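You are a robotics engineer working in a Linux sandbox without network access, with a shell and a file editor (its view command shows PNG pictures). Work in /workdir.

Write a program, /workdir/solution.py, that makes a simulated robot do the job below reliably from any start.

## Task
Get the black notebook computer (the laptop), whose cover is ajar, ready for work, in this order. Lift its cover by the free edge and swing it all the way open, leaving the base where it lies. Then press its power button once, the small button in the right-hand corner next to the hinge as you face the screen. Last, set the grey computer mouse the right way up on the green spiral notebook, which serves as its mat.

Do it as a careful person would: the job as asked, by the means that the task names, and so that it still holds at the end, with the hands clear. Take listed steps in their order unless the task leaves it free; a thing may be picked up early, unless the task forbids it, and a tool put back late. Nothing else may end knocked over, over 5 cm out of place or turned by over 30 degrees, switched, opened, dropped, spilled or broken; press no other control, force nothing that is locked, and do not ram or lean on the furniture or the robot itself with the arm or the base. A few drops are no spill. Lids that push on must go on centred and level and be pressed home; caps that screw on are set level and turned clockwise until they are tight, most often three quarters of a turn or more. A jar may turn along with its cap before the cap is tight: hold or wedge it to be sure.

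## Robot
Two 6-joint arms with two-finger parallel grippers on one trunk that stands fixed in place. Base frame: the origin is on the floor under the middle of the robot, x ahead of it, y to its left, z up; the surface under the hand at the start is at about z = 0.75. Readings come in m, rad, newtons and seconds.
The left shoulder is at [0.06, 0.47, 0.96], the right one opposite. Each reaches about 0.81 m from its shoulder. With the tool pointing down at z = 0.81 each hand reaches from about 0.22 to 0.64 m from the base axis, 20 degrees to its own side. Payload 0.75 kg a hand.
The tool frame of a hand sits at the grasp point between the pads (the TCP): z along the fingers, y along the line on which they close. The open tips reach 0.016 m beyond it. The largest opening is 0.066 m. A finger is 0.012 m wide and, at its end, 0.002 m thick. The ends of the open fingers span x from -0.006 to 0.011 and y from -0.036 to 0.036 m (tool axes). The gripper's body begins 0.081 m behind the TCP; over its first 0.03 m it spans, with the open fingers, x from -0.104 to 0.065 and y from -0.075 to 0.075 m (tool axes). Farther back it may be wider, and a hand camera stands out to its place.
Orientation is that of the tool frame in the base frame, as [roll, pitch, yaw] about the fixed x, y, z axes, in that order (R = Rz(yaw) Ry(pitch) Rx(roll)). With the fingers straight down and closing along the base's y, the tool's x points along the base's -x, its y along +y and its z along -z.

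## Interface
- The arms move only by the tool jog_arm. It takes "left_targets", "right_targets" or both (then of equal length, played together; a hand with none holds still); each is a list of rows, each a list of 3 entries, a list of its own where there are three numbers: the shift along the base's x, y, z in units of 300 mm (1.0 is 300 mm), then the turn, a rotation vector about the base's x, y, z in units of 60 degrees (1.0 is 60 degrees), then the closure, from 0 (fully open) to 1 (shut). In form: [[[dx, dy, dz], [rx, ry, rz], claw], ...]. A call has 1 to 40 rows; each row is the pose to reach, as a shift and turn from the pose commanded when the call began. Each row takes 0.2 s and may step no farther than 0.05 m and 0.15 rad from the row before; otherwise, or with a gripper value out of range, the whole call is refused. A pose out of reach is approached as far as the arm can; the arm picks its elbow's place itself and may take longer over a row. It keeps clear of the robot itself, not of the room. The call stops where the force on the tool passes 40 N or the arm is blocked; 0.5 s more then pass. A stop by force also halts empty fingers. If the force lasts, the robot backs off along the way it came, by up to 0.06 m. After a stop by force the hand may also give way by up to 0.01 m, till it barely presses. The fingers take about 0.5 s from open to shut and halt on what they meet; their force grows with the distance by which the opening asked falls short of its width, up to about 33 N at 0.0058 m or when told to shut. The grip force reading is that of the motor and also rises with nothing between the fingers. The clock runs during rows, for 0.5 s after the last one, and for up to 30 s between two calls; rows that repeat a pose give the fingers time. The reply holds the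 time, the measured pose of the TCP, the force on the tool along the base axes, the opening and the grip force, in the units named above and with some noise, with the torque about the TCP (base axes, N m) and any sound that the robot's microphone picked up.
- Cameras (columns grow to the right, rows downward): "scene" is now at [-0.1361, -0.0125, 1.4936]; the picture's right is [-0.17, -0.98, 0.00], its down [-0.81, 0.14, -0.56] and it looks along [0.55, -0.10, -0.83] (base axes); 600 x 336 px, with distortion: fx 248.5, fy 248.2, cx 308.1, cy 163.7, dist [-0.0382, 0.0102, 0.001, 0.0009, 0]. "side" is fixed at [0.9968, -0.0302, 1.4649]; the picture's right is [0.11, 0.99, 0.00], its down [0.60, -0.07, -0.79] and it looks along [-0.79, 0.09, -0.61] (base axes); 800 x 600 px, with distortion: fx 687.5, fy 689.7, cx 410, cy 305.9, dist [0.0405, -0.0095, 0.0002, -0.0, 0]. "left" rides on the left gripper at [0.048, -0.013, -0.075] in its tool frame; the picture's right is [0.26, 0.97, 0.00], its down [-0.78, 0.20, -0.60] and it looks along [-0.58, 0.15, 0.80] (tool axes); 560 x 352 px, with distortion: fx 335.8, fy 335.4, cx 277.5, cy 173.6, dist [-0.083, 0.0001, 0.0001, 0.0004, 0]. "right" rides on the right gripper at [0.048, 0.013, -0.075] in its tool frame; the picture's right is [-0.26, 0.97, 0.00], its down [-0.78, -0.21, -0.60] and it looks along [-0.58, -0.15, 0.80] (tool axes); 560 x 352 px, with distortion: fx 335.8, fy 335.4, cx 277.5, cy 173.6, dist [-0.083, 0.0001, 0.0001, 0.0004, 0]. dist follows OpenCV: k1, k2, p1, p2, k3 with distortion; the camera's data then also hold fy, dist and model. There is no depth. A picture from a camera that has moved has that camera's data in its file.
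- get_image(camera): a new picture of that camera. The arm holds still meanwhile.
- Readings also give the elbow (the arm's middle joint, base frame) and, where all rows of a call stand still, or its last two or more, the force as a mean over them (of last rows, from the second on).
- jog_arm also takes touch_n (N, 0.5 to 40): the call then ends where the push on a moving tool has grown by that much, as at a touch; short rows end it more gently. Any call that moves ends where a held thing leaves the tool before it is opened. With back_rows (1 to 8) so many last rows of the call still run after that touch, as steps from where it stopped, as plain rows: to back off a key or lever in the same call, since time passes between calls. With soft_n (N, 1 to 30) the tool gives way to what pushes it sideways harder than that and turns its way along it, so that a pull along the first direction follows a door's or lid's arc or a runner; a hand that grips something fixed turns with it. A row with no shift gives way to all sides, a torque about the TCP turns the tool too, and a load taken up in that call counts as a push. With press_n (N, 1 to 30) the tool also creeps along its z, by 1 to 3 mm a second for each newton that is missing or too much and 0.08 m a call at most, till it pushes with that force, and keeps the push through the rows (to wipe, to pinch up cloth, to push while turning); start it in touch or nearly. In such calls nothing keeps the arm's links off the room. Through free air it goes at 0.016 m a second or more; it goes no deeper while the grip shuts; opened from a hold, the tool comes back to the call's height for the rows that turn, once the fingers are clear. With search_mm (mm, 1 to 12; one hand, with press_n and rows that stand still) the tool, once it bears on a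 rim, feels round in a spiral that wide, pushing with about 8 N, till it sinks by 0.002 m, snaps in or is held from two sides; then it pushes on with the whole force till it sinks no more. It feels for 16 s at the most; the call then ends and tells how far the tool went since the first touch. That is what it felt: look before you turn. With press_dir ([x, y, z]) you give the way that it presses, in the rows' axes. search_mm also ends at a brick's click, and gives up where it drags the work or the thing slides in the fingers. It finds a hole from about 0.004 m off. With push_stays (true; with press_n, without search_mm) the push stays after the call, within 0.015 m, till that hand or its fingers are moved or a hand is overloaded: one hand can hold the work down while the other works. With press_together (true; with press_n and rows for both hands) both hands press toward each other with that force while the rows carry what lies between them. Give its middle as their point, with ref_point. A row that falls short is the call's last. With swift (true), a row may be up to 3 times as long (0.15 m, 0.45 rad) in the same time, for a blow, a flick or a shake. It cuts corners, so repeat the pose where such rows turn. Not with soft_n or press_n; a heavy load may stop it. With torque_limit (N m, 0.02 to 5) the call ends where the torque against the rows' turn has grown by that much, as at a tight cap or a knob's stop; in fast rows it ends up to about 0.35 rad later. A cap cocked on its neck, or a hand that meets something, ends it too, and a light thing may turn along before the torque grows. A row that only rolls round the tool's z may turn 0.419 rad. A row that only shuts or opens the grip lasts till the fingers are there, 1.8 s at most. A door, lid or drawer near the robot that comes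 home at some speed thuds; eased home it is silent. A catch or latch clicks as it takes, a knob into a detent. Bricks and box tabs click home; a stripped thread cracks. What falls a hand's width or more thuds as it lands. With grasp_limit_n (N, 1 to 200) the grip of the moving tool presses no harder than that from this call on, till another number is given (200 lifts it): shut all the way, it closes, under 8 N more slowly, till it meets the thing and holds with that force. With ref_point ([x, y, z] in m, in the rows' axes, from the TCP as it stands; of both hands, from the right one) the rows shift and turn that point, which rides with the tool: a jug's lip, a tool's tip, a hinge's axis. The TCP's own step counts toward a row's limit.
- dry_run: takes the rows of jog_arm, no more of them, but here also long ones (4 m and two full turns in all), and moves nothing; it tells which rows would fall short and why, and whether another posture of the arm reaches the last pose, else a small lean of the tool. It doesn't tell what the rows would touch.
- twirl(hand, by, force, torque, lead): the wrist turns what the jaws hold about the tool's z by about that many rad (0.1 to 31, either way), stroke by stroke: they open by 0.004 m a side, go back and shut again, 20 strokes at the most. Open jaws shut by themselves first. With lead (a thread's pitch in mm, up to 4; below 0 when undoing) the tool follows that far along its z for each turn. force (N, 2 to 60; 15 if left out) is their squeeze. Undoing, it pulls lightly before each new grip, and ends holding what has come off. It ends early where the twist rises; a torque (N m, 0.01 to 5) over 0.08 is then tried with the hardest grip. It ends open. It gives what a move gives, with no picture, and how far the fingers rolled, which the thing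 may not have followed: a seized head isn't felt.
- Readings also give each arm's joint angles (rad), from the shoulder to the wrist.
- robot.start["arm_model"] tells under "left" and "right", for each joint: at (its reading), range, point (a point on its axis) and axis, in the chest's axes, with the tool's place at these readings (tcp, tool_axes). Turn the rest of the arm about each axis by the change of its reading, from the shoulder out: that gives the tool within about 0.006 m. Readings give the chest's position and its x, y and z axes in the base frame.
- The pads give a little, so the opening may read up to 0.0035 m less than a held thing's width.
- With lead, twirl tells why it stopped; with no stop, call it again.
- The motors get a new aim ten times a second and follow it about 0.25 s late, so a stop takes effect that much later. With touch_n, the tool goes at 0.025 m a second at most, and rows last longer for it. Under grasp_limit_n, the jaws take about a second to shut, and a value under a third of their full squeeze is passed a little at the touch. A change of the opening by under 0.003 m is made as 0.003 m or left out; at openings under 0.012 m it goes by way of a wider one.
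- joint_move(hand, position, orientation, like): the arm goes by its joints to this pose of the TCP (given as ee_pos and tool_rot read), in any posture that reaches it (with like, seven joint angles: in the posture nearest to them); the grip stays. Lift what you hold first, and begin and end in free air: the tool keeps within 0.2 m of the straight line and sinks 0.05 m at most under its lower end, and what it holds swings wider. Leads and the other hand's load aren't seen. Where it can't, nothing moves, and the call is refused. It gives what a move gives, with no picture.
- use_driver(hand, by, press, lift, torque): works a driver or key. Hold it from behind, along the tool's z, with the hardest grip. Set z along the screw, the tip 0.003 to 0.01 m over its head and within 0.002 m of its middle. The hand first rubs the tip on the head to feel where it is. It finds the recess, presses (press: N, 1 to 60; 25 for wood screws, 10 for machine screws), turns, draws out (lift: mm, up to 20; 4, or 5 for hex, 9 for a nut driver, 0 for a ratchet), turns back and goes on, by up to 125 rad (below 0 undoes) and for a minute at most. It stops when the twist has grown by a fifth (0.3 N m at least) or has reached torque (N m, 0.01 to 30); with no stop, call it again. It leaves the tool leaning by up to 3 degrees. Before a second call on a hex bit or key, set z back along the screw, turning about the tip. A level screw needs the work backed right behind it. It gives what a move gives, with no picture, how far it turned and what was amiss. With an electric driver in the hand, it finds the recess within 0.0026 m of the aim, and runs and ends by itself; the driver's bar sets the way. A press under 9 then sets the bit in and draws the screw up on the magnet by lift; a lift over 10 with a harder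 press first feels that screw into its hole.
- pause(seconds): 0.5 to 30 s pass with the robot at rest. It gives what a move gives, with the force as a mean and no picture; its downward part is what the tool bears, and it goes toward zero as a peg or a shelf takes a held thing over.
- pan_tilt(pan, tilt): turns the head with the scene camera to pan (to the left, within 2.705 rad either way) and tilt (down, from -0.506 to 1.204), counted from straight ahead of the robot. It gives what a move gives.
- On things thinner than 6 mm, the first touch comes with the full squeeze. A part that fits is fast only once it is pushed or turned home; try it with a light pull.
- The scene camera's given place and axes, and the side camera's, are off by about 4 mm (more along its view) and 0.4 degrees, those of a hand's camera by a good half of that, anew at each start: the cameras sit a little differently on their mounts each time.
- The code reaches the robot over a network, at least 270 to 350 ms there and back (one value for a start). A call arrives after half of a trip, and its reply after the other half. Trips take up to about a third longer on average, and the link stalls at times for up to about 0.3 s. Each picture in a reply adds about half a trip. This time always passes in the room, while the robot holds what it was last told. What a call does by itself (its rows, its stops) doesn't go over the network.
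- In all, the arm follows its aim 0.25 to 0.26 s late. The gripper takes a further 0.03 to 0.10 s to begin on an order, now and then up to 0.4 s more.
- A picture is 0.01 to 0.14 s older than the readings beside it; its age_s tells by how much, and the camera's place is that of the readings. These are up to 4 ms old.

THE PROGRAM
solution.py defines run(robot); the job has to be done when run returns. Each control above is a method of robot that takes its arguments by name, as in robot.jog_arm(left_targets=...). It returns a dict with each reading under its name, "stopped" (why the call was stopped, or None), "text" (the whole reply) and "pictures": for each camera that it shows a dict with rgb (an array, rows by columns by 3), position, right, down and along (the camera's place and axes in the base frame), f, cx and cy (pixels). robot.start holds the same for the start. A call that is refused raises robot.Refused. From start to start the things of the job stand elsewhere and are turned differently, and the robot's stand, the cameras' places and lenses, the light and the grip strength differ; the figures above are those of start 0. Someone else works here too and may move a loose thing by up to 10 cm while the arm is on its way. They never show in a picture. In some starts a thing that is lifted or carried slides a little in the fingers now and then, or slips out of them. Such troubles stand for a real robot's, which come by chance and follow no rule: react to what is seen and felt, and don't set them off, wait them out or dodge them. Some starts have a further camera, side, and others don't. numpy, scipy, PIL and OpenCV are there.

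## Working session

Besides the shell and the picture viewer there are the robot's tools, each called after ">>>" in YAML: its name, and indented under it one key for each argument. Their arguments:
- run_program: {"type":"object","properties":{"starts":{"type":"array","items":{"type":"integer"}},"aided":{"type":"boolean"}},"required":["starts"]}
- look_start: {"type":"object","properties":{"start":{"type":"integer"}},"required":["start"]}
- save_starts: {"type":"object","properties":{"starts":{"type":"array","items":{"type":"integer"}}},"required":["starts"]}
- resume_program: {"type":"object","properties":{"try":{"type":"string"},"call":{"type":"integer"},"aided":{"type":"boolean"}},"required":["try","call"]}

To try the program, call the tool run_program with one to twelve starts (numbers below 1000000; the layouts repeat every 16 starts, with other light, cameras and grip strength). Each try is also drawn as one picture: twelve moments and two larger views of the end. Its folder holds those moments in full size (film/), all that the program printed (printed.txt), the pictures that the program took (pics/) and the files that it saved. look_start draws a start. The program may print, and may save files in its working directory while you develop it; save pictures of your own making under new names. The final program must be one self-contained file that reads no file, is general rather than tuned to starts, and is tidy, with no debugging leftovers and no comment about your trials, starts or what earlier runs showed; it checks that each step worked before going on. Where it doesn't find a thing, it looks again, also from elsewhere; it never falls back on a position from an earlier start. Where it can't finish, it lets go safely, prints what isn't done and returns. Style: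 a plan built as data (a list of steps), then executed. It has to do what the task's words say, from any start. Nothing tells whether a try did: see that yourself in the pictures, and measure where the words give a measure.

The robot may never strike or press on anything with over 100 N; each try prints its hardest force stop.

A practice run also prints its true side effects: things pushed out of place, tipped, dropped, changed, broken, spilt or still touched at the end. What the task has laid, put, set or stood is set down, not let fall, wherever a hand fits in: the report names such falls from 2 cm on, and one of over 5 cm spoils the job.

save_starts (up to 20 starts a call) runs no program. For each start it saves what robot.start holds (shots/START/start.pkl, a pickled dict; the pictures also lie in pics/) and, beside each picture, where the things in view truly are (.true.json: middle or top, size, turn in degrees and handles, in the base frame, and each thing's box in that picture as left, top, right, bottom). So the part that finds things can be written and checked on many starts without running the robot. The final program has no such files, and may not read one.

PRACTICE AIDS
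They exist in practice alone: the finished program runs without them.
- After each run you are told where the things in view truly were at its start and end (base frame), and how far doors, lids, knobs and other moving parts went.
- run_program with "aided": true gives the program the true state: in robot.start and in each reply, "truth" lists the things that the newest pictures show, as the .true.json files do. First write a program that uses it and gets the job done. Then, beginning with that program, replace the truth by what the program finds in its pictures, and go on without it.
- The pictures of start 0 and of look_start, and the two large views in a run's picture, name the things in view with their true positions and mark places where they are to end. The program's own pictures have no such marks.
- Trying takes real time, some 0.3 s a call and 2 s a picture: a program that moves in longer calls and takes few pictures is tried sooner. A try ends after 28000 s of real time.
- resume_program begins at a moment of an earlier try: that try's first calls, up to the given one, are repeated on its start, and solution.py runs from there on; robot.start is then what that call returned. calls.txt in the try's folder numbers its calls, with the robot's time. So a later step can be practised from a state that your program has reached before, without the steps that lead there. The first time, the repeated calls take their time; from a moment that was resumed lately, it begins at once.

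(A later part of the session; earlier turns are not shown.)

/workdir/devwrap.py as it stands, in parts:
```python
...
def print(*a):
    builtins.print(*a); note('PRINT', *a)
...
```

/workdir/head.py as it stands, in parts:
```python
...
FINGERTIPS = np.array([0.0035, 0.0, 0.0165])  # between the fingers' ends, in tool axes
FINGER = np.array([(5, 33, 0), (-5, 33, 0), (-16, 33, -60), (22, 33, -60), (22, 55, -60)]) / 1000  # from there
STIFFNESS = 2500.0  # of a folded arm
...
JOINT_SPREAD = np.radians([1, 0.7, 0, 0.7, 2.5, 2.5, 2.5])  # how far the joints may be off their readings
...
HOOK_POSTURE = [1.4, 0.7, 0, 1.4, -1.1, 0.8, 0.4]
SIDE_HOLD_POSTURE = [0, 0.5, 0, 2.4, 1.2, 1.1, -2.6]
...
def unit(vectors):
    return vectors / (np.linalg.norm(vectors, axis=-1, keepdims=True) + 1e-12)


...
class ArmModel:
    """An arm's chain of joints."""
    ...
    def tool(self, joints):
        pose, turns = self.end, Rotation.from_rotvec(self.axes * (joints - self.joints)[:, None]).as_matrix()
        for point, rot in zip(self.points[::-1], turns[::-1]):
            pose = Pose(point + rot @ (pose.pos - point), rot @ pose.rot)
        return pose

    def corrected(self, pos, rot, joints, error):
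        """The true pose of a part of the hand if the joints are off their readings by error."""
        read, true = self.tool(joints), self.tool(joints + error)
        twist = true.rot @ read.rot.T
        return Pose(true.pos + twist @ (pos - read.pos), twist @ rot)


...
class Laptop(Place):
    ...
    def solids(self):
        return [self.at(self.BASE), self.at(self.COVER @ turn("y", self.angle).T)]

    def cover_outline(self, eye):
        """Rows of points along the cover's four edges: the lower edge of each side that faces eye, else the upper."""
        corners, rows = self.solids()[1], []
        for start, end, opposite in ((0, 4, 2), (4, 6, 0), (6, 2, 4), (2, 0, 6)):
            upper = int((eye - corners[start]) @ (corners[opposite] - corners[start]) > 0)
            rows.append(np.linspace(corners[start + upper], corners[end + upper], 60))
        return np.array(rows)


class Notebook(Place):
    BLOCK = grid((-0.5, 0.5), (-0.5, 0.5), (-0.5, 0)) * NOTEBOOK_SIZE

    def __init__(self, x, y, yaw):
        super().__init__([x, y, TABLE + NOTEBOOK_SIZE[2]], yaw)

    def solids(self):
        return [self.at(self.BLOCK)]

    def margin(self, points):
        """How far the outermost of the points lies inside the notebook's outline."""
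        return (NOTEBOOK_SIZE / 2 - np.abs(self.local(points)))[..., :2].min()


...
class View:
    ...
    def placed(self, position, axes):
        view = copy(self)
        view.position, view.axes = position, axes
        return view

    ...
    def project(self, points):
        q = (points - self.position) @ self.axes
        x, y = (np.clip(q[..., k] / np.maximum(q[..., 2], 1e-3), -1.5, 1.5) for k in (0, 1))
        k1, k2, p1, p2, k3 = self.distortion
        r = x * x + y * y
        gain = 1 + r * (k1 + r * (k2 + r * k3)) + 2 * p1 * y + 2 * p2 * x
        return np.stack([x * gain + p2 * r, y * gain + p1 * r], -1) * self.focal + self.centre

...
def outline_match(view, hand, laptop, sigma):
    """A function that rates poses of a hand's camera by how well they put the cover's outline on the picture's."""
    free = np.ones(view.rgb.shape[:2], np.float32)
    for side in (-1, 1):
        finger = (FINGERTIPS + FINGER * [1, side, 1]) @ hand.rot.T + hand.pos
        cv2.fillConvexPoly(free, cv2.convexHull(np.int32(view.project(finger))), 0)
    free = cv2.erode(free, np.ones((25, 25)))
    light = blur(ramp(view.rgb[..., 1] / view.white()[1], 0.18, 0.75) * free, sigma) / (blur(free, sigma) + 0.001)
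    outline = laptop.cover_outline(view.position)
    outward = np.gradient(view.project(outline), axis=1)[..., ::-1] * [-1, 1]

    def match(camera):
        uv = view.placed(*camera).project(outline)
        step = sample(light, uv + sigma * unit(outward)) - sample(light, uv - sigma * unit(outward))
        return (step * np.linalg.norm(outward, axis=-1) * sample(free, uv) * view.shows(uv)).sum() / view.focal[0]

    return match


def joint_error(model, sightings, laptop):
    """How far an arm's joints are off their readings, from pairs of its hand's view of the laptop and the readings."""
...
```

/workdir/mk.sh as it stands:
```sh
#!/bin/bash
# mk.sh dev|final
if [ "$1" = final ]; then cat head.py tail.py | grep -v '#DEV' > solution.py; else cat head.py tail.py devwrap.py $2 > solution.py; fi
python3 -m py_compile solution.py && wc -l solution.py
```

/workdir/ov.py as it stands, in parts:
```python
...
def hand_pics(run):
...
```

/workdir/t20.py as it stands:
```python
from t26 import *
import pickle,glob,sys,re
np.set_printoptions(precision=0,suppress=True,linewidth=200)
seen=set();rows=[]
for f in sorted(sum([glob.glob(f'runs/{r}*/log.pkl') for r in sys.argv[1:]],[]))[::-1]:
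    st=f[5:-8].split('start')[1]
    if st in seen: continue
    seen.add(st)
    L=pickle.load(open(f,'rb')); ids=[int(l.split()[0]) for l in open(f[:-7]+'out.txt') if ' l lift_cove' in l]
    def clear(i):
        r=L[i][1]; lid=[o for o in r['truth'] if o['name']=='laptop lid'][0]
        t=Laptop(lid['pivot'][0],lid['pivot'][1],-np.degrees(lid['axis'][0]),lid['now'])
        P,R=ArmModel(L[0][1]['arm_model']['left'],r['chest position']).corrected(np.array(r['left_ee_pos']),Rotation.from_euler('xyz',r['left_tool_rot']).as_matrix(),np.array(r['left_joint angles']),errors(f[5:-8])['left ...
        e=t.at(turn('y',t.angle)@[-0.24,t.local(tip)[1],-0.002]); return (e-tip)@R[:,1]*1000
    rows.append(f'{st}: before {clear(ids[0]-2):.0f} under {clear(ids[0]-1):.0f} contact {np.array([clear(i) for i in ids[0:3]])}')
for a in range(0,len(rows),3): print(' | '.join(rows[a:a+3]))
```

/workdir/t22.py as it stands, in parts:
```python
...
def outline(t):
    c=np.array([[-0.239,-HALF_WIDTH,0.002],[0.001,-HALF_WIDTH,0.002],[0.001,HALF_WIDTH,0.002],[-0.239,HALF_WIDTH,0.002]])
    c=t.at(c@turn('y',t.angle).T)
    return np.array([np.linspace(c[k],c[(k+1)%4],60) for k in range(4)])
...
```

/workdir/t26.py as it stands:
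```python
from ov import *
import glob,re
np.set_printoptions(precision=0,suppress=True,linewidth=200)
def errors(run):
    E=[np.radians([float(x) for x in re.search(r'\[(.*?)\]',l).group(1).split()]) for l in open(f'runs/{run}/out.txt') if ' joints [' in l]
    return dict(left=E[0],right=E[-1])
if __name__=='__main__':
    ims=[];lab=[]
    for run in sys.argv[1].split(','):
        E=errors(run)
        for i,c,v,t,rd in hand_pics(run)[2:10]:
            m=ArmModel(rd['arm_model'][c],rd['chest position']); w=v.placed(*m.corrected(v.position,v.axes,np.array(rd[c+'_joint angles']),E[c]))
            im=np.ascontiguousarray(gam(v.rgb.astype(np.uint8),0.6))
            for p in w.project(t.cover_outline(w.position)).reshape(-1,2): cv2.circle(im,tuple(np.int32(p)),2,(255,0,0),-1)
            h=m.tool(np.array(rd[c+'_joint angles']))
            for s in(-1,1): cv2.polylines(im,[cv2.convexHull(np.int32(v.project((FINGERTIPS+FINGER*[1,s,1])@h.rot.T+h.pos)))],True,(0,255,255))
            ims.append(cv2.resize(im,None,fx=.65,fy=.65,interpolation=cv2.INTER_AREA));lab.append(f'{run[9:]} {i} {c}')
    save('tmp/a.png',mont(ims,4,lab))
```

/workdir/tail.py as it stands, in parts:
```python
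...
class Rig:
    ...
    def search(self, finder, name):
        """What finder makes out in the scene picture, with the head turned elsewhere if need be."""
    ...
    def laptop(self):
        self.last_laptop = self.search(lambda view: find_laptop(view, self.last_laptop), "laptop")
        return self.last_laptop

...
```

View /workdir/tmp/a.png

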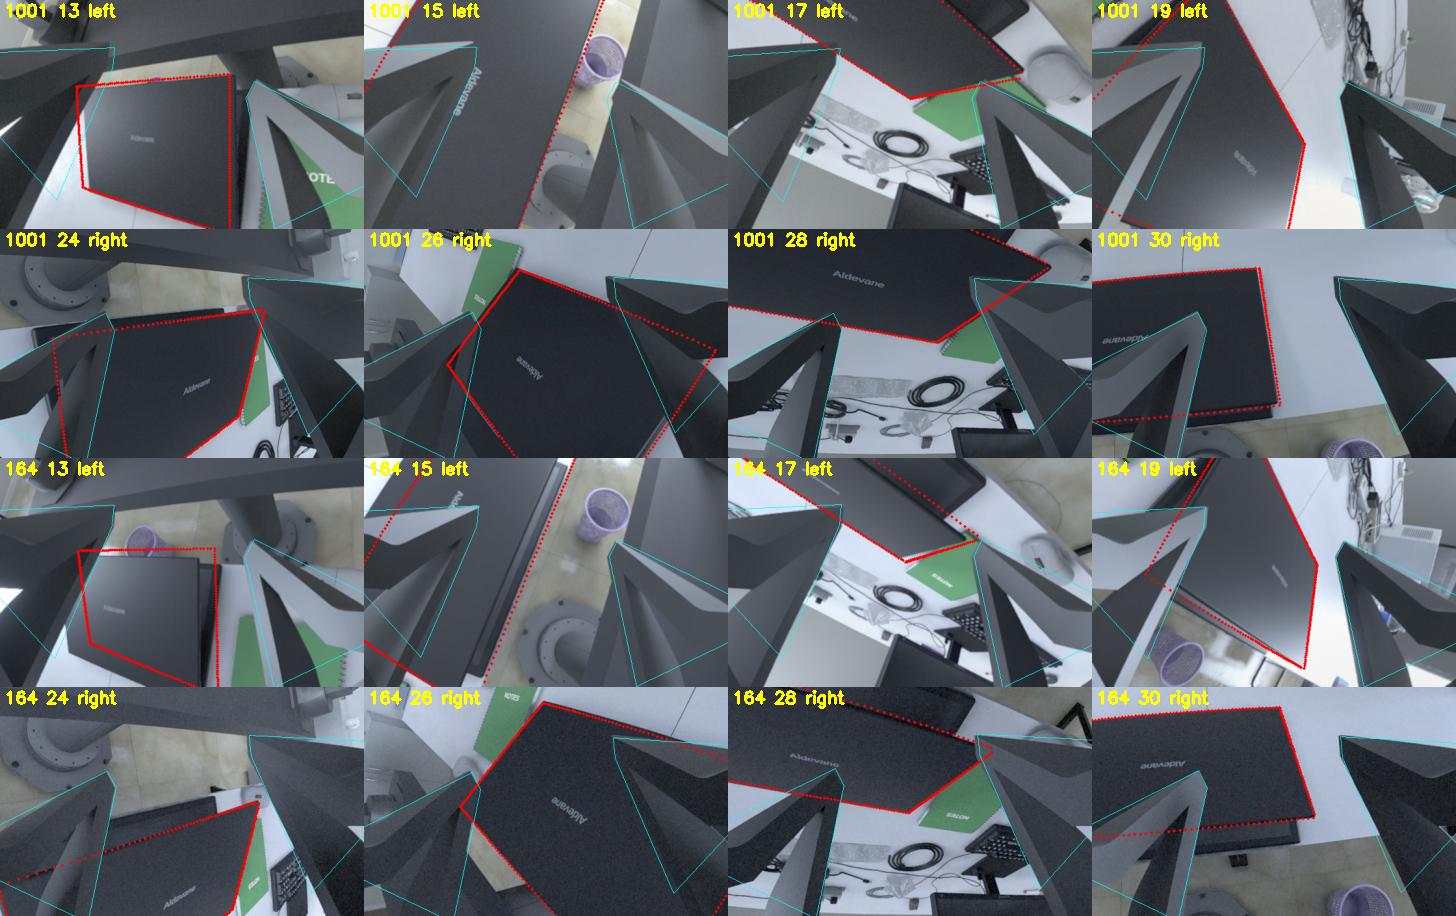

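```bash
cd /workdir && python3 - <<'E'
def sub(s,a,b):
    assert s.count(a)==1,(a,s.count(a)); return s.replace(a,b)
h=open('head.py').read()
h=sub(h,h[h.index("    def cover_outline"):h.index("class Notebook")],'''    def outline(self, eye):
        """Points on the edges past which eye sees neither base nor cover, and the step from each to the next."""
        ends = [(corner, corner ^ bit) for corner in range(8) for bit in (1, 2, 4)]
        edges = np.array([np.linspace(box[a], box[b], 60) for box in self.solids() for a, b in ends])
        points, steps = edges.reshape(-1, 3), np.gradient(edges, axis=1).reshape(-1, 3)
        for box in self.solids():
            rays = points - eye + 0.0001 * unit(np.cross(points - eye, steps))
            to_cube = np.linalg.inv(box[[4, 2, 1]] - box[0])
            crossings = ((box[[0, 7]] - eye) @ to_cube)[:, None] / (rays @ to_cube)
            misses = crossings.min(0).max(-1) > crossings.max(0).min(-1)
            points, steps = points[misses], steps[misses]
        return points, steps


''')
h=sub(h,"(-16, 33, -60), (22, 33, -60), (22, 55, -60)","(-20, 33, -85), (25, 33, -65), (25, 57, -65)")
h=sub(h,'''    outline = laptop.cover_outline(view.position)
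    outward = np.gradient(view.project(outline), axis=1)[..., ::-1] * [-1, 1]
''','''    outline, steps = laptop.outline(view.position)
    outward = (view.project(outline + steps) - view.project(outline))[:, ::-1] * [-1, 1]
''')
h=sub(h,"put the cover's outline on","put the laptop's outline on")
open('head.py','w').write(h)
s=open('t26.py').read().replace("t.cover_outline(w.position)","t.outline(w.position)[0]")
s=s.replace("        E=errors(run)\n","        E=refit(run) if len(sys.argv)>2 else errors(run)\n")
s=s.replace("if __name__","""def data(run,c):
    P=[p for p in hand_pics(run)[2:10] if p[1]==c]; rd=P[0][4]
    v=[float(x) for x in re.search(r'\\[(.*?)\\]',[l for l in open(f'runs/{run}/out.txt') if ' laptop [' in l][4]).group(1).split()]
    return ArmModel(rd['arm_model'][c],rd['chest position']),[(p[2],np.array(p[4][c+'_joint angles'])) for p in P],Laptop(v[0]/1000,v[1]/1000,*v[2:])
def refit(run): return {c:joint_error(*data(run,c)) for c in('left','right')}
if __name__""")
open('t26.py','w').write(s)
E
cat > t27.py <<'E'
# stress test: pretend other joint errors, see whether the fit comes back to the same true poses
from t26 import *
import head,time
from multiprocessing import Pool
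np.set_printoptions(precision=1)
def job(a):
    run,c=a; m,S,lap=data(run,c); sc=[]; head.note=lambda *a: sc.append(float(a[2])); t0=time.time()
    e0=joint_error(m,S,lap); dt=time.time()-t0; rng=np.random.default_rng(hash(run)%1000); out=[]
    q=np.array(HOOK_POSTURE if c=='left' else SIDE_HOLD_POSTURE)
    for k in range(int(sys.argv[2])):
        e=rng.normal(size=7)*JOINT_SPREAD*1.2
        S2=[(v.placed(*m.corrected(v.position,v.axes,j,e0-e)),j+e0-e) for v,j in S]
        g=joint_error(m,S2,lap); out.append('fail' if g is None else f'{np.linalg.norm(m.tool(q+e).pos-m.tool(q).pos)*1000:.0f}>{np.linalg.norm(m.tool(q+e).pos-m.tool(q+g).pos)*1000:.0f}')
    return f'{run[9:]} {c[0]} {np.degrees(np.delete(e0,2))} {sc[0]} min {min(sc)} {dt:.0f}s '+' '.join(out)
with Pool(8) as p:
    for r in p.map(job,[(d[5:],c) for r in sys.argv[1].split(',') for d in sorted(glob.glob(f'runs/{r}*')) for c in('left','right')],1): print(r)
E
OMP_NUM_THREADS=1 python3 t27.py 036 10; python3 t26.py 036_start164,036_start125 refit
```

```text
1001 l [-2.   0.5 -1.   3.1  3.4  1. ] 2.33 min 2.13 10s 20>0 19>1 28>4 14>2 20>1 26>1 22>0 4>0 41>0 16>2
1001 r [ 0.2 -0.7  0.1  0.3 -0.8  0.7] 2.73 min 2.63 18s 8>0 27>0 12>0 16>0 22>1 22>0 10>0 6>0 21>0 8>2
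125 l [-0.6 -0.1  0.8  2.8 -2.9  1.3] 2.04 min 2.01 10s 21>0 4>0 35>0 20>0 6>0 17>0 26>0 10>0 27>0 22>0
125 r [ 0.   0.2 -0.4 -0.6  1.2  1.6] 3.16 min 3.03 11s 19>1 10>0 15>0 31>0 11>0 19>1 13>0 3>1 17>0 11>0
162 l [ 0.  -0.2 -0.2 -0.9  1.4  3.5] 2.56 min 2.48 8s 21>1 25>2 21>1 15>3 16>3 4>0 13>1 24>0 10>0 25>3
162 r [ 0.7 -1.   1.1 -0.3 -2.5  4.9] 2.6 min 2.55 10s 5>0 9>1 18>1 11>1 14>0 7>1 13>1 18>1 3>1 29>0
164 l [-0.3 -0.7  0.4  0.8 -0.8  2.3] 2.6 min 2.5 9s 32>0 23>0 20>0 15>1 12>0 14>0 18>0 8>0 9>0 36>0
164 r [-0.3 -0.2 -0.2 -0.5  0.3  0.3] 2.71 min 2.62 12s 17>1 11>0 7>0 16>0 10>0 19>0 19>0 15>0 14>0 27>0
```

View /workdir/tmp/a.png

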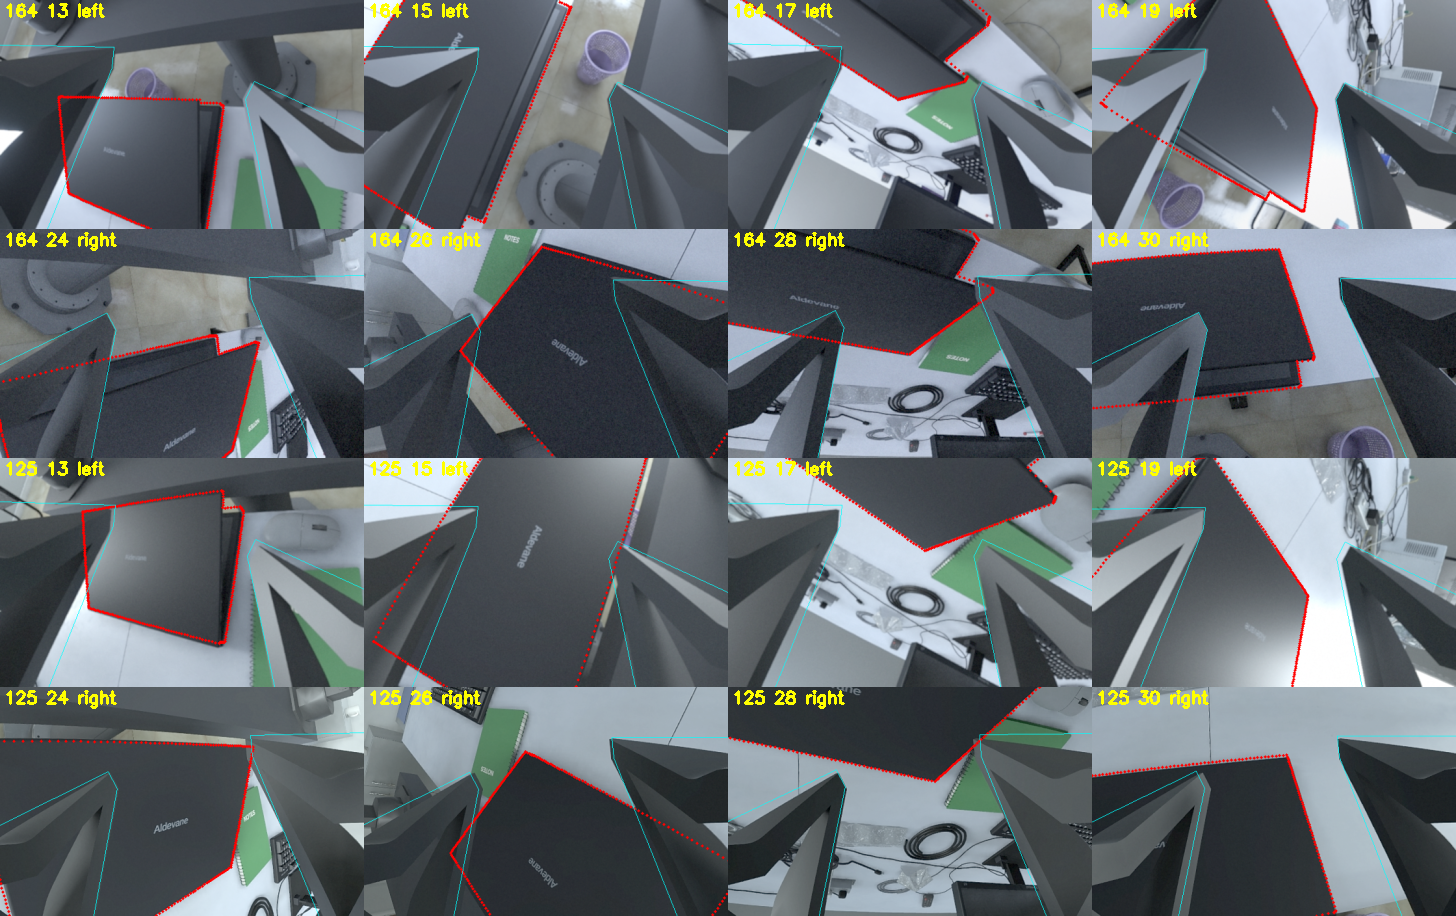

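```bash
cd /workdir && ./mk.sh dev
```

```text
1065 solution.py
```

>>> run_program:
  starts: [1001,2013,2004,2002,2012,2014]
  aided: true

```text
start 1001: the program ran to its end; ended at 367 s after 227 calls; force stops 0; side effects: none; picture: runs/037_start1001/film.png
truly, at the start (base frame, m): laptop lid middle [0.382, -0.08, 0.813], turned to 20.0 degrees (shut 0.0, open 105.0); computer mouse middle [0.283, 0.224, 0.769], turned 7.0 degrees; notebook middle [0.44, 0.203, 0.756], turned 90.0 degrees; laptop middle [0.375, -0.08, 0.76], turned 90.0 degrees
truly, at the end (base frame, m): laptop lid middle [0.527, -0.087, 0.887], turned to 105.0 degrees (shut 0.0, open 105.0); laptop power button middle [0.473, -0.245, 0.766], slid to -0.0 (shut 0.0, open 0.002); computer mouse middle [0.441, 0.204, 0.782], turned 10.0 degrees; notebook middle [0.44, 0.203, 0.756], turned 90.0 degrees; Left key middle [0.527, 0.467, 0.772], slid to -0.0 (shut 0.0, open 0.004); Down key middle [0.526, 0.448, 0.772], slid to -0.0 (shut 0.0, open 0.004); Right key middle [0.526, 0.43, 0.772], slid to -0.0 (shut 0.0, open 0.004); right Ctrl key middle [0.527, 0.493, 0.772], slid to -0.0 (shut 0.0, open 0.004); Menu key middle [0.528, 0.516, 0.772], slid to -0.0 (shut 0.0, open 0.004); number pad 0 key middle [0.525, 0.397, 0.772], slid to -0.0 (shut 0.0, open 0.004); Fn key middle [0.529, 0.539, 0.772], slid to -0.0 (shut 0.0, open 0.004); number pad dot key middle [0.524, 0.369, 0.772], slid to -0.0 (shut 0.0, open 0.004); Up key middle [0.545, 0.448, 0.772], slid to -0.0 (shut 0.0, open 0.004); right Alt key middle [0.529, 0.563, 0.772], slid to -0.0 (shut 0.0, open 0.004); right Shift key middle [0.547, 0.506, 0.772], slid to -0.0 (shut 0.0, open 0.004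); number pad 1 key middle [0.544, 0.406, 0.772], slid to -0.0 (shut 0.0, open 0.004)
truly, parts that move: laptop lid turns from 0 (shut) to 105 (open) degrees: 20 at the start, 19.8 to 105 on the way, 105 at the end; Down key slides from 0 (shut) to 4 (open) mm: -0 at the start, -0 to -0 on the way, -0 at the end; Left key slides from 0 (shut) to 4 (open) mm: -0 at the start, -0 to -0 on the way, -0 at the end; Right key slides from 0 (shut) to 4 (open) mm: -0 at the start, -0 to -0 on the way, -0 at the end; right Ctrl key slides from 0 (shut) to 4 (open) mm: -0 at the start, -0 to -0 on the way, -0 at the end; Menu key slides from 0 (shut) to 4 (open) mm: -0 at the start, -0 to -0 on the way, -0 at the end; number pad 0 key slides from 0 (shut) to 4 (open) mm: -0 at the start, -0 to -0 on the way, -0 at the end; Fn key slides from 0 (shut) to 4 (open) mm: -0 at the start, -0 to -0 on the way, -0 at the end
All steps are done.

start 2013: the program ran to its end; ended at 355 s after 227 calls; force stops 0; side effects: none; picture: runs/037_start2013/film.png
truly, at the start (base frame, m): laptop lid middle [0.332, -0.13, 0.813], turned to 19.9 degrees (shut 0.0, open 105.0); computer mouse middle [0.245, 0.15, 0.769], turned 0.0 degrees; notebook middle [0.41, 0.169, 0.756], turned 98.0 degrees; laptop middle [0.325, -0.13, 0.76], turned 90.0 degrees
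truly, at the end (base frame, m): laptop lid middle [0.472, -0.127, 0.887], turned to 105.0 degrees (shut 0.0, open 105.0); laptop power button middle [0.423, -0.286, 0.766], slid to -0.0 (shut 0.0, open 0.002); computer mouse middle [0.408, 0.17, 0.782], turned 1.0 degrees; notebook middle [0.411, 0.169, 0.756], turned 98.0 degrees; Menu key middle [0.478, 0.466, 0.772], slid to -0.0 (shut 0.0, open 0.004); right Ctrl key middle [0.477, 0.443, 0.772], slid to -0.0 (shut 0.0, open 0.004); Fn key middle [0.479, 0.49, 0.772], slid to -0.0 (shut 0.0, open 0.004); Left key middle [0.477, 0.417, 0.772], slid to -0.0 (shut 0.0, open 0.004); right Alt key middle [0.479, 0.513, 0.772], slid to -0.0 (shut 0.0, open 0.004); Down key middle [0.476, 0.398, 0.772], slid to -0.0 (shut 0.0, open 0.004); Right key middle [0.476, 0.38, 0.772], slid to -0.0 (shut 0.0, open 0.004); right Shift key middle [0.496, 0.456, 0.772], slid to -0.0 (shut 0.0, open 0.004); slash key middle [0.497, 0.491, 0.772], slid to -0.0 (shut 0.0, open 0.004); dot key middle [0.498, 0.51, 0.772], slid to -0.0 (shut 0.0, open 0.004); Up key middle [0.495, 0.398, 0.772], slid to -0.0 (shut 0.0, open 0.004); comma key middle [0.498, 0.529, 0.772], slid to -0.0 (shut 0.0, open 0.004)
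truly, parts that move: laptop lid turns from 0 (shut) to 105 (open) degrees: 19.9 at the start, 19.7 to 105 on the way, 105 at the end; Menu key slides from 0 (shut) to 4 (open) mm: -0 at the start, -0 to -0 on the way, -0 at the end; right Ctrl key slides from 0 (shut) to 4 (open) mm: -0 at the start, -0 to -0 on the way, -0 at the end; Fn key slides from 0 (shut) to 4 (open) mm: -0 at the start, -0 to -0 on the way, -0 at the end; right Alt key slides from 0 (shut) to 4 (open) mm: -0 at the start, -0 to -0 on the way, -0 at the end; right Shift key slides from 0 (shut) to 4 (open) mm: -0 at the start, -0 to -0 on the way, -0 at the end; number pad 0 key slides from 0 (shut) to 4 (open) mm: -0 at the start, -0 to -0 on the way, -0 at the end; Enter key slides from 0 (shut) to 4 (open) mm: -0 at the start, -0 to -0 on the way, -0 at the end
All steps are done.

start 2004: the program ran to its end; ended at 394 s after 220 calls; force stops 4, the hardest at 40 N; side effects: laptop was pushed out of place; picture: runs/037_start2004/film.png
truly, at the start (base frame, m): laptop lid middle [0.432, -0.13, 0.813], turned to 20.0 degrees (shut 0.0, open 105.0); computer mouse middle [0.332, 0.226, 0.769], turned 171.0 degrees; notebook middle [0.495, 0.17, 0.756], turned -90.0 degrees; laptop middle [0.425, -0.13, 0.76], turned 90.0 degrees
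truly, at the end (base frame, m): laptop lid middle [0.547, -0.164, 0.854], turned to 43.4 degrees (shut 0.0, open 105.0); computer mouse middle [0.332, 0.226, 0.769], turned 171.0 degrees; notebook middle [0.495, 0.17, 0.756], turned -90.0 degrees; Menu key middle [0.578, 0.466, 0.772], slid to -0.0 (shut 0.0, open 0.004); right Ctrl key middle [0.577, 0.443, 0.772], slid to -0.0 (shut 0.0, open 0.004); Fn key middle [0.579, 0.489, 0.772], slid to -0.0 (shut 0.0, open 0.004); Left key middle [0.577, 0.417, 0.772], slid to -0.0 (shut 0.0, open 0.004); right Alt key middle [0.579, 0.513, 0.772], slid to -0.0 (shut 0.0, open 0.004); Down key middle [0.576, 0.398, 0.772], slid to -0.0 (shut 0.0, open 0.004); Right key middle [0.576, 0.38, 0.772], slid to -0.0 (shut 0.0, open 0.004); right Shift key middle [0.597, 0.456, 0.772], slid to -0.0 (shut 0.0, open 0.004); slash key middle [0.597, 0.491, 0.772], slid to -0.0 (shut 0.0, open 0.004); number pad 0 key middle [0.575, 0.347, 0.772], slid to -0.0 (shut 0.0, open 0.004); Up key middle [0.595, 0.398, 0.772], slid to -0.0 (shut 0.0, open 0.004); Space key middle [0.581, 0.583, 0.772], slid to -0.0 (shut 0.0, open 0.004); number pad dot key middle [0.574, 0.319, 0.772], slid to -0.0 (shut 0.0, open 0.004)
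truly, parts that move: laptop lid turns from 0 (shut) to 105 (open) degrees: 20 at the start, 19.8 to 52.4 on the way, 43.4 at the end; Menu key slides from 0 (shut) to 4 (open) mm: -0 at the start, -0 to -0 on the way, -0 at the end; right Ctrl key slides from 0 (shut) to 4 (open) mm: -0 at the start, -0 to -0 on the way, -0 at the end; Fn key slides from 0 (shut) to 4 (open) mm: -0 at the start, -0 to -0 on the way, -0 at the end; Left key slides from 0 (shut) to 4 (open) mm: -0 at the start, -0 to -0 on the way, -0 at the end; right Alt key slides from 0 (shut) to 4 (open) mm: -0 at the start, -0 to -0 on the way, -0 at the end; Down key slides from 0 (shut) to 4 (open) mm: -0 at the start, -0 to -0 on the way, -0 at the end; Right key slides from 0 (shut) to 4 (open) mm: -0 at the start, -0 to -0 on the way, -0 at the end
Trying to swing the cover all the way open: stopped in row 8 (left hand): the force on the tool passed its limit at 40 N (the readings are from after the stop); the commanded pose is now the measured one.
Trying to swing the cover all the way open: stopped in row 8 (left hand): the force on the tool passed its limit at 40 N (the readings are from after the stop); the commanded pose is now the measured one.
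Trying to swing the cover all the way open: stopped in row 8 (left hand): the force on the tool passed its limit at 40 N (the readings are from after the stop); the commanded pose is now the measured one.
Trying to swing the cover all the way open: stopped in row 3 (left hand): the force on the tool passed its limit at 40 N (the readings are from after the stop); the commanded pose is now the measured one.
Not done: swing the cover all the way open; press the power button once; set the mouse on the notebook; leave the cover all the way open.

start 2002: the program ran to its end; ended at 375 s after 235 calls; force stops 0; side effects: none; picture: runs/037_start2002/film.png
truly, at the start (base frame, m): laptop lid middle [0.382, -0.03, 0.813], turned to 20.0 degrees (shut 0.0, open 105.0); computer mouse middle [0.282, 0.36, 0.769], turned 9.0 degrees; notebook middle [0.445, 0.27, 0.756], turned -90.0 degrees; laptop middle [0.375, -0.03, 0.76], turned 90.0 degrees
truly, at the end (base frame, m): laptop lid middle [0.525, -0.038, 0.887], turned to 105.0 degrees (shut 0.0, open 105.0); laptop power button middle [0.467, -0.195, 0.766], slid to -0.0 (shut 0.0, open 0.002); computer mouse middle [0.447, 0.267, 0.782], turned 8.0 degrees; notebook middle [0.445, 0.27, 0.756], turned -90.0 degrees; bottle cap middle [0.59, -0.69, 0.966], turned -90.0 degrees; Right key middle [0.526, 0.48, 0.772], slid to -0.0 (shut 0.0, open 0.004); number pad 0 key middle [0.525, 0.447, 0.772], slid to -0.0 (shut 0.0, open 0.004); Down key middle [0.526, 0.498, 0.772], slid to -0.0 (shut 0.0, open 0.004); number pad dot key middle [0.524, 0.419, 0.772], slid to -0.0 (shut 0.0, open 0.004); Left key middle [0.527, 0.517, 0.772], slid to -0.0 (shut 0.0, open 0.004); right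 Ctrl key middle [0.528, 0.543, 0.772], slid to -0.0 (shut 0.0, open 0.004); number pad Enter key middle [0.533, 0.4, 0.772], slid to -0.0 (shut 0.0, open 0.004); number pad 1 key middle [0.544, 0.456, 0.772], slid to -0.0 (shut 0.0, open 0.004); number pad 2 key middle [0.543, 0.437, 0.772], slid to -0.0 (shut 0.0, open 0.004); Up key middle [0.545, 0.498, 0.772], slid to -0.0 (shut 0.0, open 0.004); Menu key middle [0.528, 0.566, 0.772], slid to -0.0 (shut 0.0, open 0.004)
truly, parts that move: laptop lid turns from 0 (shut) to 105 (open) degrees: 20 at the start, 19.8 to 105 on the way, 105 at the end; Right key slides from 0 (shut) to 4 (open) mm: -0 at the start, -0 to -0 on the way, -0 at the end; number pad 0 key slides from 0 (shut) to 4 (open) mm: -0 at the start, -0 to -0 on the way, -0 at the end; Down key slides from 0 (shut) to 4 (open) mm: -0 at the start, -0 to -0 on the way, -0 at the end; number pad dot key slides from 0 (shut) to 4 (open) mm: -0 at the start, -0 to -0 on the way, -0 at the end; Left key slides from 0 (shut) to 4 (open) mm: -0 at the start, -0 to -0 on the way, -0 at the end; right Ctrl key slides from 0 (shut) to 4 (open) mm: -0 at the start, -0 to -0 on the way, -0 at the end; number pad Enter key slides from 0 (shut) to 4 (open) mm: -0 at the start, -0 to -0 on the way, -0 at the end
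All steps are done.

start 2012: the program ran to its end; ended at 370 s after 239 calls; force stops 0; side effects: none; picture: runs/037_start2012/film.png
truly, at the start (base frame, m): laptop lid middle [0.332, -0.13, 0.813], turned to 19.9 degrees (shut 0.0, open 105.0); computer mouse middle [0.236, 0.2, 0.769], turned 14.0 degrees; notebook middle [0.409, 0.181, 0.756], turned 89.0 degrees; laptop middle [0.325, -0.13, 0.76], turned 90.0 degrees
truly, at the end (base frame, m): laptop lid middle [0.474, -0.132, 0.887], turned to 105.0 degrees (shut 0.0, open 105.0); laptop power button middle [0.422, -0.29, 0.766], slid to -0.0 (shut 0.0, open 0.002); computer mouse middle [0.413, 0.185, 0.782], turned 17.0 degrees; notebook middle [0.409, 0.181, 0.756], turned 89.0 degrees; Menu key middle [0.478, 0.466, 0.772], slid to -0.0 (shut 0.0, open 0.004); right Ctrl key middle [0.477, 0.443, 0.772], slid to -0.0 (shut 0.0, open 0.004); Fn key middle [0.479, 0.49, 0.772], slid to -0.0 (shut 0.0, open 0.004); Left key middle [0.477, 0.417, 0.772], slid to -0.0 (shut 0.0, open 0.004); right Alt key middle [0.479, 0.513, 0.772], slid to -0.0 (shut 0.0, open 0.004); Down key middle [0.476, 0.398, 0.772], slid to -0.0 (shut 0.0, open 0.004); right Shift key middle [0.497, 0.456, 0.772], slid to -0.0 (shut 0.0, open 0.004); Right key middle [0.476, 0.38, 0.772], slid to -0.0 (shut 0.0, open 0.004); dot key middle [0.498, 0.51, 0.772], slid to -0.0 (shut 0.0, open 0.004); Up key middle [0.495, 0.398, 0.772], slid to -0.0 (shut 0.0, open 0.004); comma key middle [0.498, 0.529, 0.772], slid to -0.0 (shut 0.0, open 0.004); number pad 0 key middle [0.475, 0.347, 0.772], slid to -0.0 (shut 0.0, open 0.004)
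truly, parts that move: laptop lid turns from 0 (shut) to 105 (open) degrees: 19.9 at the start, 19.8 to 105 on the way, 105 at the end; Menu key slides from 0 (shut) to 4 (open) mm: -0 at the start, -0 to -0 on the way, -0 at the end; right Ctrl key slides from 0 (shut) to 4 (open) mm: -0 at the start, -0 to -0 on the way, -0 at the end; Fn key slides from 0 (shut) to 4 (open) mm: -0 at the start, -0 to -0 on the way, -0 at the end; Left key slides from 0 (shut) to 4 (open) mm: -0 at the start, -0 to -0 on the way, -0 at the end; right Alt key slides from 0 (shut) to 4 (open) mm: -0 at the start, -0 to -0 on the way, -0 at the end; Down key slides from 0 (shut) to 4 (open) mm: -0 at the start, -0 to -0 on the way, -0 at the end; Right key slides from 0 (shut) to 4 (open) mm: -0 at the start, -0 to -0 on the way, -0 at the end
All steps are done.

start 2014: the program ran to its end; ended at 356 s after 234 calls; force stops 0; side effects: none; picture: runs/037_start2014/film.png
truly, at the start (base frame, m): laptop lid middle [0.382, -0.08, 0.813], turned to 20.0 degrees (shut 0.0, open 105.0); computer mouse middle [0.277, 0.212, 0.769], turned -177.0 degrees; notebook middle [0.445, 0.22, 0.756], turned -90.0 degrees; laptop middle [0.375, -0.08, 0.76], turned 90.0 degrees
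truly, at the end (base frame, m): laptop lid middle [0.523, -0.084, 0.887], turned to 105.0 degrees (shut 0.0, open 105.0); laptop power button middle [0.47, -0.242, 0.766], slid to -0.0 (shut 0.0, open 0.002); computer mouse middle [0.444, 0.216, 0.782], turned -179.0 degrees; notebook middle [0.445, 0.22, 0.756], turned -90.0 degrees; Left key middle [0.527, 0.467, 0.772], slid to -0.0 (shut 0.0, open 0.004); Down key middle [0.526, 0.448, 0.772], slid to -0.0 (shut 0.0, open 0.004); Right key middle [0.526, 0.43, 0.772], slid to -0.0 (shut 0.0, open 0.004); right Ctrl key middle [0.527, 0.493, 0.772], slid to -0.0 (shut 0.0, open 0.004); Menu key middle [0.528, 0.516, 0.772], slid to -0.0 (shut 0.0, open 0.004); number pad 0 key middle [0.525, 0.397, 0.772], slid to -0.0 (shut 0.0, open 0.004); Fn key middle [0.529, 0.54, 0.772], slid to -0.0 (shut 0.0, open 0.004); number pad dot key middle [0.524, 0.369, 0.772], slid to -0.0 (shut 0.0, open 0.004); Up key middle [0.545, 0.448, 0.772], slid to -0.0 (shut 0.0, open 0.004); right Alt key middle [0.529, 0.563, 0.772], slid to -0.0 (shut 0.0, open 0.004); right Shift key middle [0.546, 0.506, 0.772], slid to -0.0 (shut 0.0, open 0.004); number pad 1 key middle [0.544, 0.406, 0.772], slid to -0.0 (shut 0.0, open 0.004)
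truly, parts that move: laptop lid turns from 0 (shut) to 105 (open) degrees: 20 at the start, 19.8 to 105 on the way, 105 at the end; Left key slides from 0 (shut) to 4 (open) mm: -0 at the start, -0 to -0 on the way, -0 at the end; Down key slides from 0 (shut) to 4 (open) mm: -0 at the start, -0 to -0 on the way, -0 at the end; Right key slides from 0 (shut) to 4 (open) mm: -0 at the start, -0 to -0 on the way, -0 at the end; right Ctrl key slides from 0 (shut) to 4 (open) mm: -0 at the start, -0 to -0 on the way, -0 at the end; Menu key slides from 0 (shut) to 4 (open) mm: -0 at the start, -0 to -0 on the way, -0 at the end; number pad 0 key slides from 0 (shut) to 4 (open) mm: -0 at the start, -0 to -0 on the way, -0 at the end; Fn key slides from 0 (shut) to 4 (open) mm: -0 at the start, -0 to -0 on the way, -0 at the end
All steps are done.
```

```bash
cd /workdir && python3 t20.py 037; awk '/===== swing the cover all the way open 0/{f=1} f{print; n++} n>24{exit}' runs/037_start2004/out.txt | cut -c1-330; echo; awk '/===== swing the cover all the way open 0/{f=1} f{print; n++} n>20{exit}' runs/030_start164/out.txt | grep " l " | cut -c1-200
```

```text
2014: before 26 under 19 contact [-2. -3. -2.] | 2013: before 27 under 11 contact [-3. -5. -6.] | 2012: before 23 under 22 contact [-6. -6. -6.]
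2004: before 25 under 18 contact [ 0. -6. -3.] | 2002: before 27 under 16 contact [-5. -3. -4.] | 1001: before 26 under 19 contact [2. 3. 4.]
   #115 ===== swing the cover all the way open 0
   #116 laptop [574 -159.9 -8.1 51.3] 0.363 ERR [1 -2.9 -0.1 -0.8]
117 r enter [310 -147 1042] e [-4 -8 -5] 2 lag [1 4 6] F [-8 -10 -5] w 66 | lid 52.1 [30 -27 0] -8.0
118 r enter [309 -145 1043] e [-0 2 1] 0 lag [1 3 5] F [-6 -6 -1] w 0 | lid 52.1 [30 -27 0] -8.0
119 r enter [344 -4 867] e [0 -2 -1] 0 lag [2 6 8] F [-9 -14 2] w 0 | lid 52.1 [30 -27 0] -8.0
120 r enter [392 8 818] e [-2 2 1] 0 lag [4 4 8] F [-12 -14 1] w 0 | lid 52.1 [30 -27 0] -8.0
121 r enter [392 5 801] e [3 3 4] 1 lag [1 1 4] F [2 4 5] w 0 | lid 52.1 [30 -27 0] -8.0
122 r swing_cov [395 9 787] e [3 4 -14] 2 lag [-2 -3 18] F [-10 -13 21] w 0 | lid 52.1 [30 -26 0] -8.6
123 r swing_cov [396 10 787] e [9 -0 -0] 1 lag [-10 -3 18] F [8 2 19] w 0 | lid 52.1 [31 -25 0] -8.6
124 l enter [410 16 1051] e [-7 4 -4] 4 lag [1 -4 12] F [-10 13 -3] w 66 | lid 52.1 [31 -25 0] -8.6 R [396 10 787] [5 1 20]
125 l enter [417 7 1015] e [0 -4 9] 1 lag [1 0 3] F [1 -4 7] w 66 | lid 52.1 [31 -25 0] -8.6 R [396 10 787] [6 1 21]
126 l enter [417 11 986] e [0 0 0] 0 lag [0 -0 3] F [2 -4 7] w 66 | lid 52.0 [31 -25 0] -8.6 R [396 10 787] [6 1 21]
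127 l enter [458 8 960] e [-3 3 -7] 1 lag [4 -4 10] F [-12 13 1] w 66 | lid 52.0 [31 -25 0] -8.6 R [396 10 787] [5 1 21]
128 l swing_cov [487 -6 971] e [-12 -5 -24] 3 lag [16 1 36] F [10 -12 3] w 66 | lid 52.4 [35 -31 0] -9.7 R [402 8 787] [-4 -5 1] stops so far: 1, the hardest at 40 N stopped in row 8 (left hand): the force on the tool passed its limit at 40 N (the readings are from after the stop); the commanded pose is now the mea
   #128 PRINT Trying to swing the cover all the way open: stopped in row 8 (left hand): the force on the tool passed its limit at 40 N (the readings are from after the stop); the commanded pose is now the measured one.
129 l reach [460 6 955] e [0 1 -11] 1 lag [-0 -0 11] F [13 -17 -1] w 66 | lid 52.4 [35 -31 0] -9.7 R [402 8 787] [-3 -5 2] stops so far: 1, the hardest at 40 N
130 l reach [417 9 989] e [-0 -2 4] 1 lag [-1 3 6] F [10 -15 -2] w 66 | lid 52.3 [35 -31 0] -9.7 R [402 8 787] [-3 -5 0] stops so far: 1, the hardest at 40 N
131 l reach [414 14 1000] e [-3 2 -6] 1 lag [2 1 12] F [-0 3 -9] w 66 | lid 52.3 [35 -31 0] -9.7 R [402 8 787] [-4 -5 1] stops so far: 1, the hardest at 40 N
132 l reach [418 9 1054] e [1 -2 -2] 1 lag [1 4 14] F [-1 -1 -8] w 66 | lid 52.3 [35 -31 0] -9.7 R [402 8 787] [-2 -4 2] stops so far: 1, the hardest at 40 N
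133 l withdraw [300 466 1076] e [0 -4 -4] 3 lag [-4 -0 4] F [12 -1 6] w 66 | lid 52.3 [35 -31 0] -9.7 R [402 8 787] [-3 -5 1] stops so far: 1, the hardest at 40 N
134 r reach [396 8 788] e [1 -1 1] 0 lag [-1 1 -1] F [-10 -12 1] w 0 | lid 52.3 [35 -31 0] -9.7 stops so far: 1, the hardest at 40 N
135 r reach [392 5 798] e [-3 -4 -20] 2 lag [1 5 19] F [-1 -2 -8] w 0 | lid 52.3 [35 -31 0] -9.7 stops so far: 1, the hardest at 40 N
136 r reach [395 10 817] e [0 1 -1] 0 lag [1 4 19] F [0 -1 -7] w 0 | lid 52.3 [35 -31 0] -9.7 stops so far: 1, the hardest at 40 N
137 r reach [346 2 876] e [3 4 8] 1 lag [-2 -1 10] F [5 7 -6] w 0 | lid 52.3 [35 -31 0] -9.7 stops so far: 1, the hardest at 40 N
138 r reach [314 -136 1052] e [0 3 4] 0 lag [-3 -5 4] F [2 3 -7] w 0 | lid 52.3 [35 -31 0] -9.7 stops so far: 1, the hardest at 40 N

66 l enter [398 -44 1054] e [-0 4 -12] 2 lag [0 -4 12] F [-9 18 -5] w 66 | lid 56.5 [3 0 0] -0.6 R [352 -54 783] [3 -2 22]
67 l enter [399 -51 1015] e [1 -3 9] 1 lag [-1 -1 3] F [3 -6 7] w 66 | lid 56.4 [3 0 0] -0.6 R [352 -54 783] [4 -4 22]
68 l enter [424 -48 971] e [-3 1 -4] 0 lag [2 -2 6] F [-0 2 5] w 66 | lid 56.4 [3 0 0] -0.6 R [352 -54 783] [4 -3 22]
69 l swing_cov [456 -54 986] e [-11 -5 -17] 2 lag [13 3 24] F [-22 27 -8] w 66 | lid 60.3 [3 0 0] -0.6 R [353 -53 783] [5 -0 21]
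70 l swing_cov [474 -53 1000] e [-3 -4 -8] 1 lag [16 7 32] F [-21 23 -8] w 66 | lid 66.5 [4 0 0] -0.6 R [354 -53 783] [5 -2 24]
71 l swing_cov [498 -52 1022] e [0 -3 4] 1 lag [16 10 27] F [-21 18 -9] w 66 | lid 75.0 [4 0 0] -1.1 R [354 -53 783] [2 -3 22]
72 l swing_cov [526 -52 1031] e [-1 -2 5] 1 lag [17 12 22] F [-23 19 -5] w 66 | lid 83.0 [4 0 0] -1.1 R [354 -53 783] [1 -4 22]
73 l swing_cov [557 -50 1037] e [3 -1 8] 1 lag [14 12 14] F [-25 26 -5] w 66 | lid 91.8 [4 0 0] -1.1 R [354 -52 783] [1 -4 23]
```

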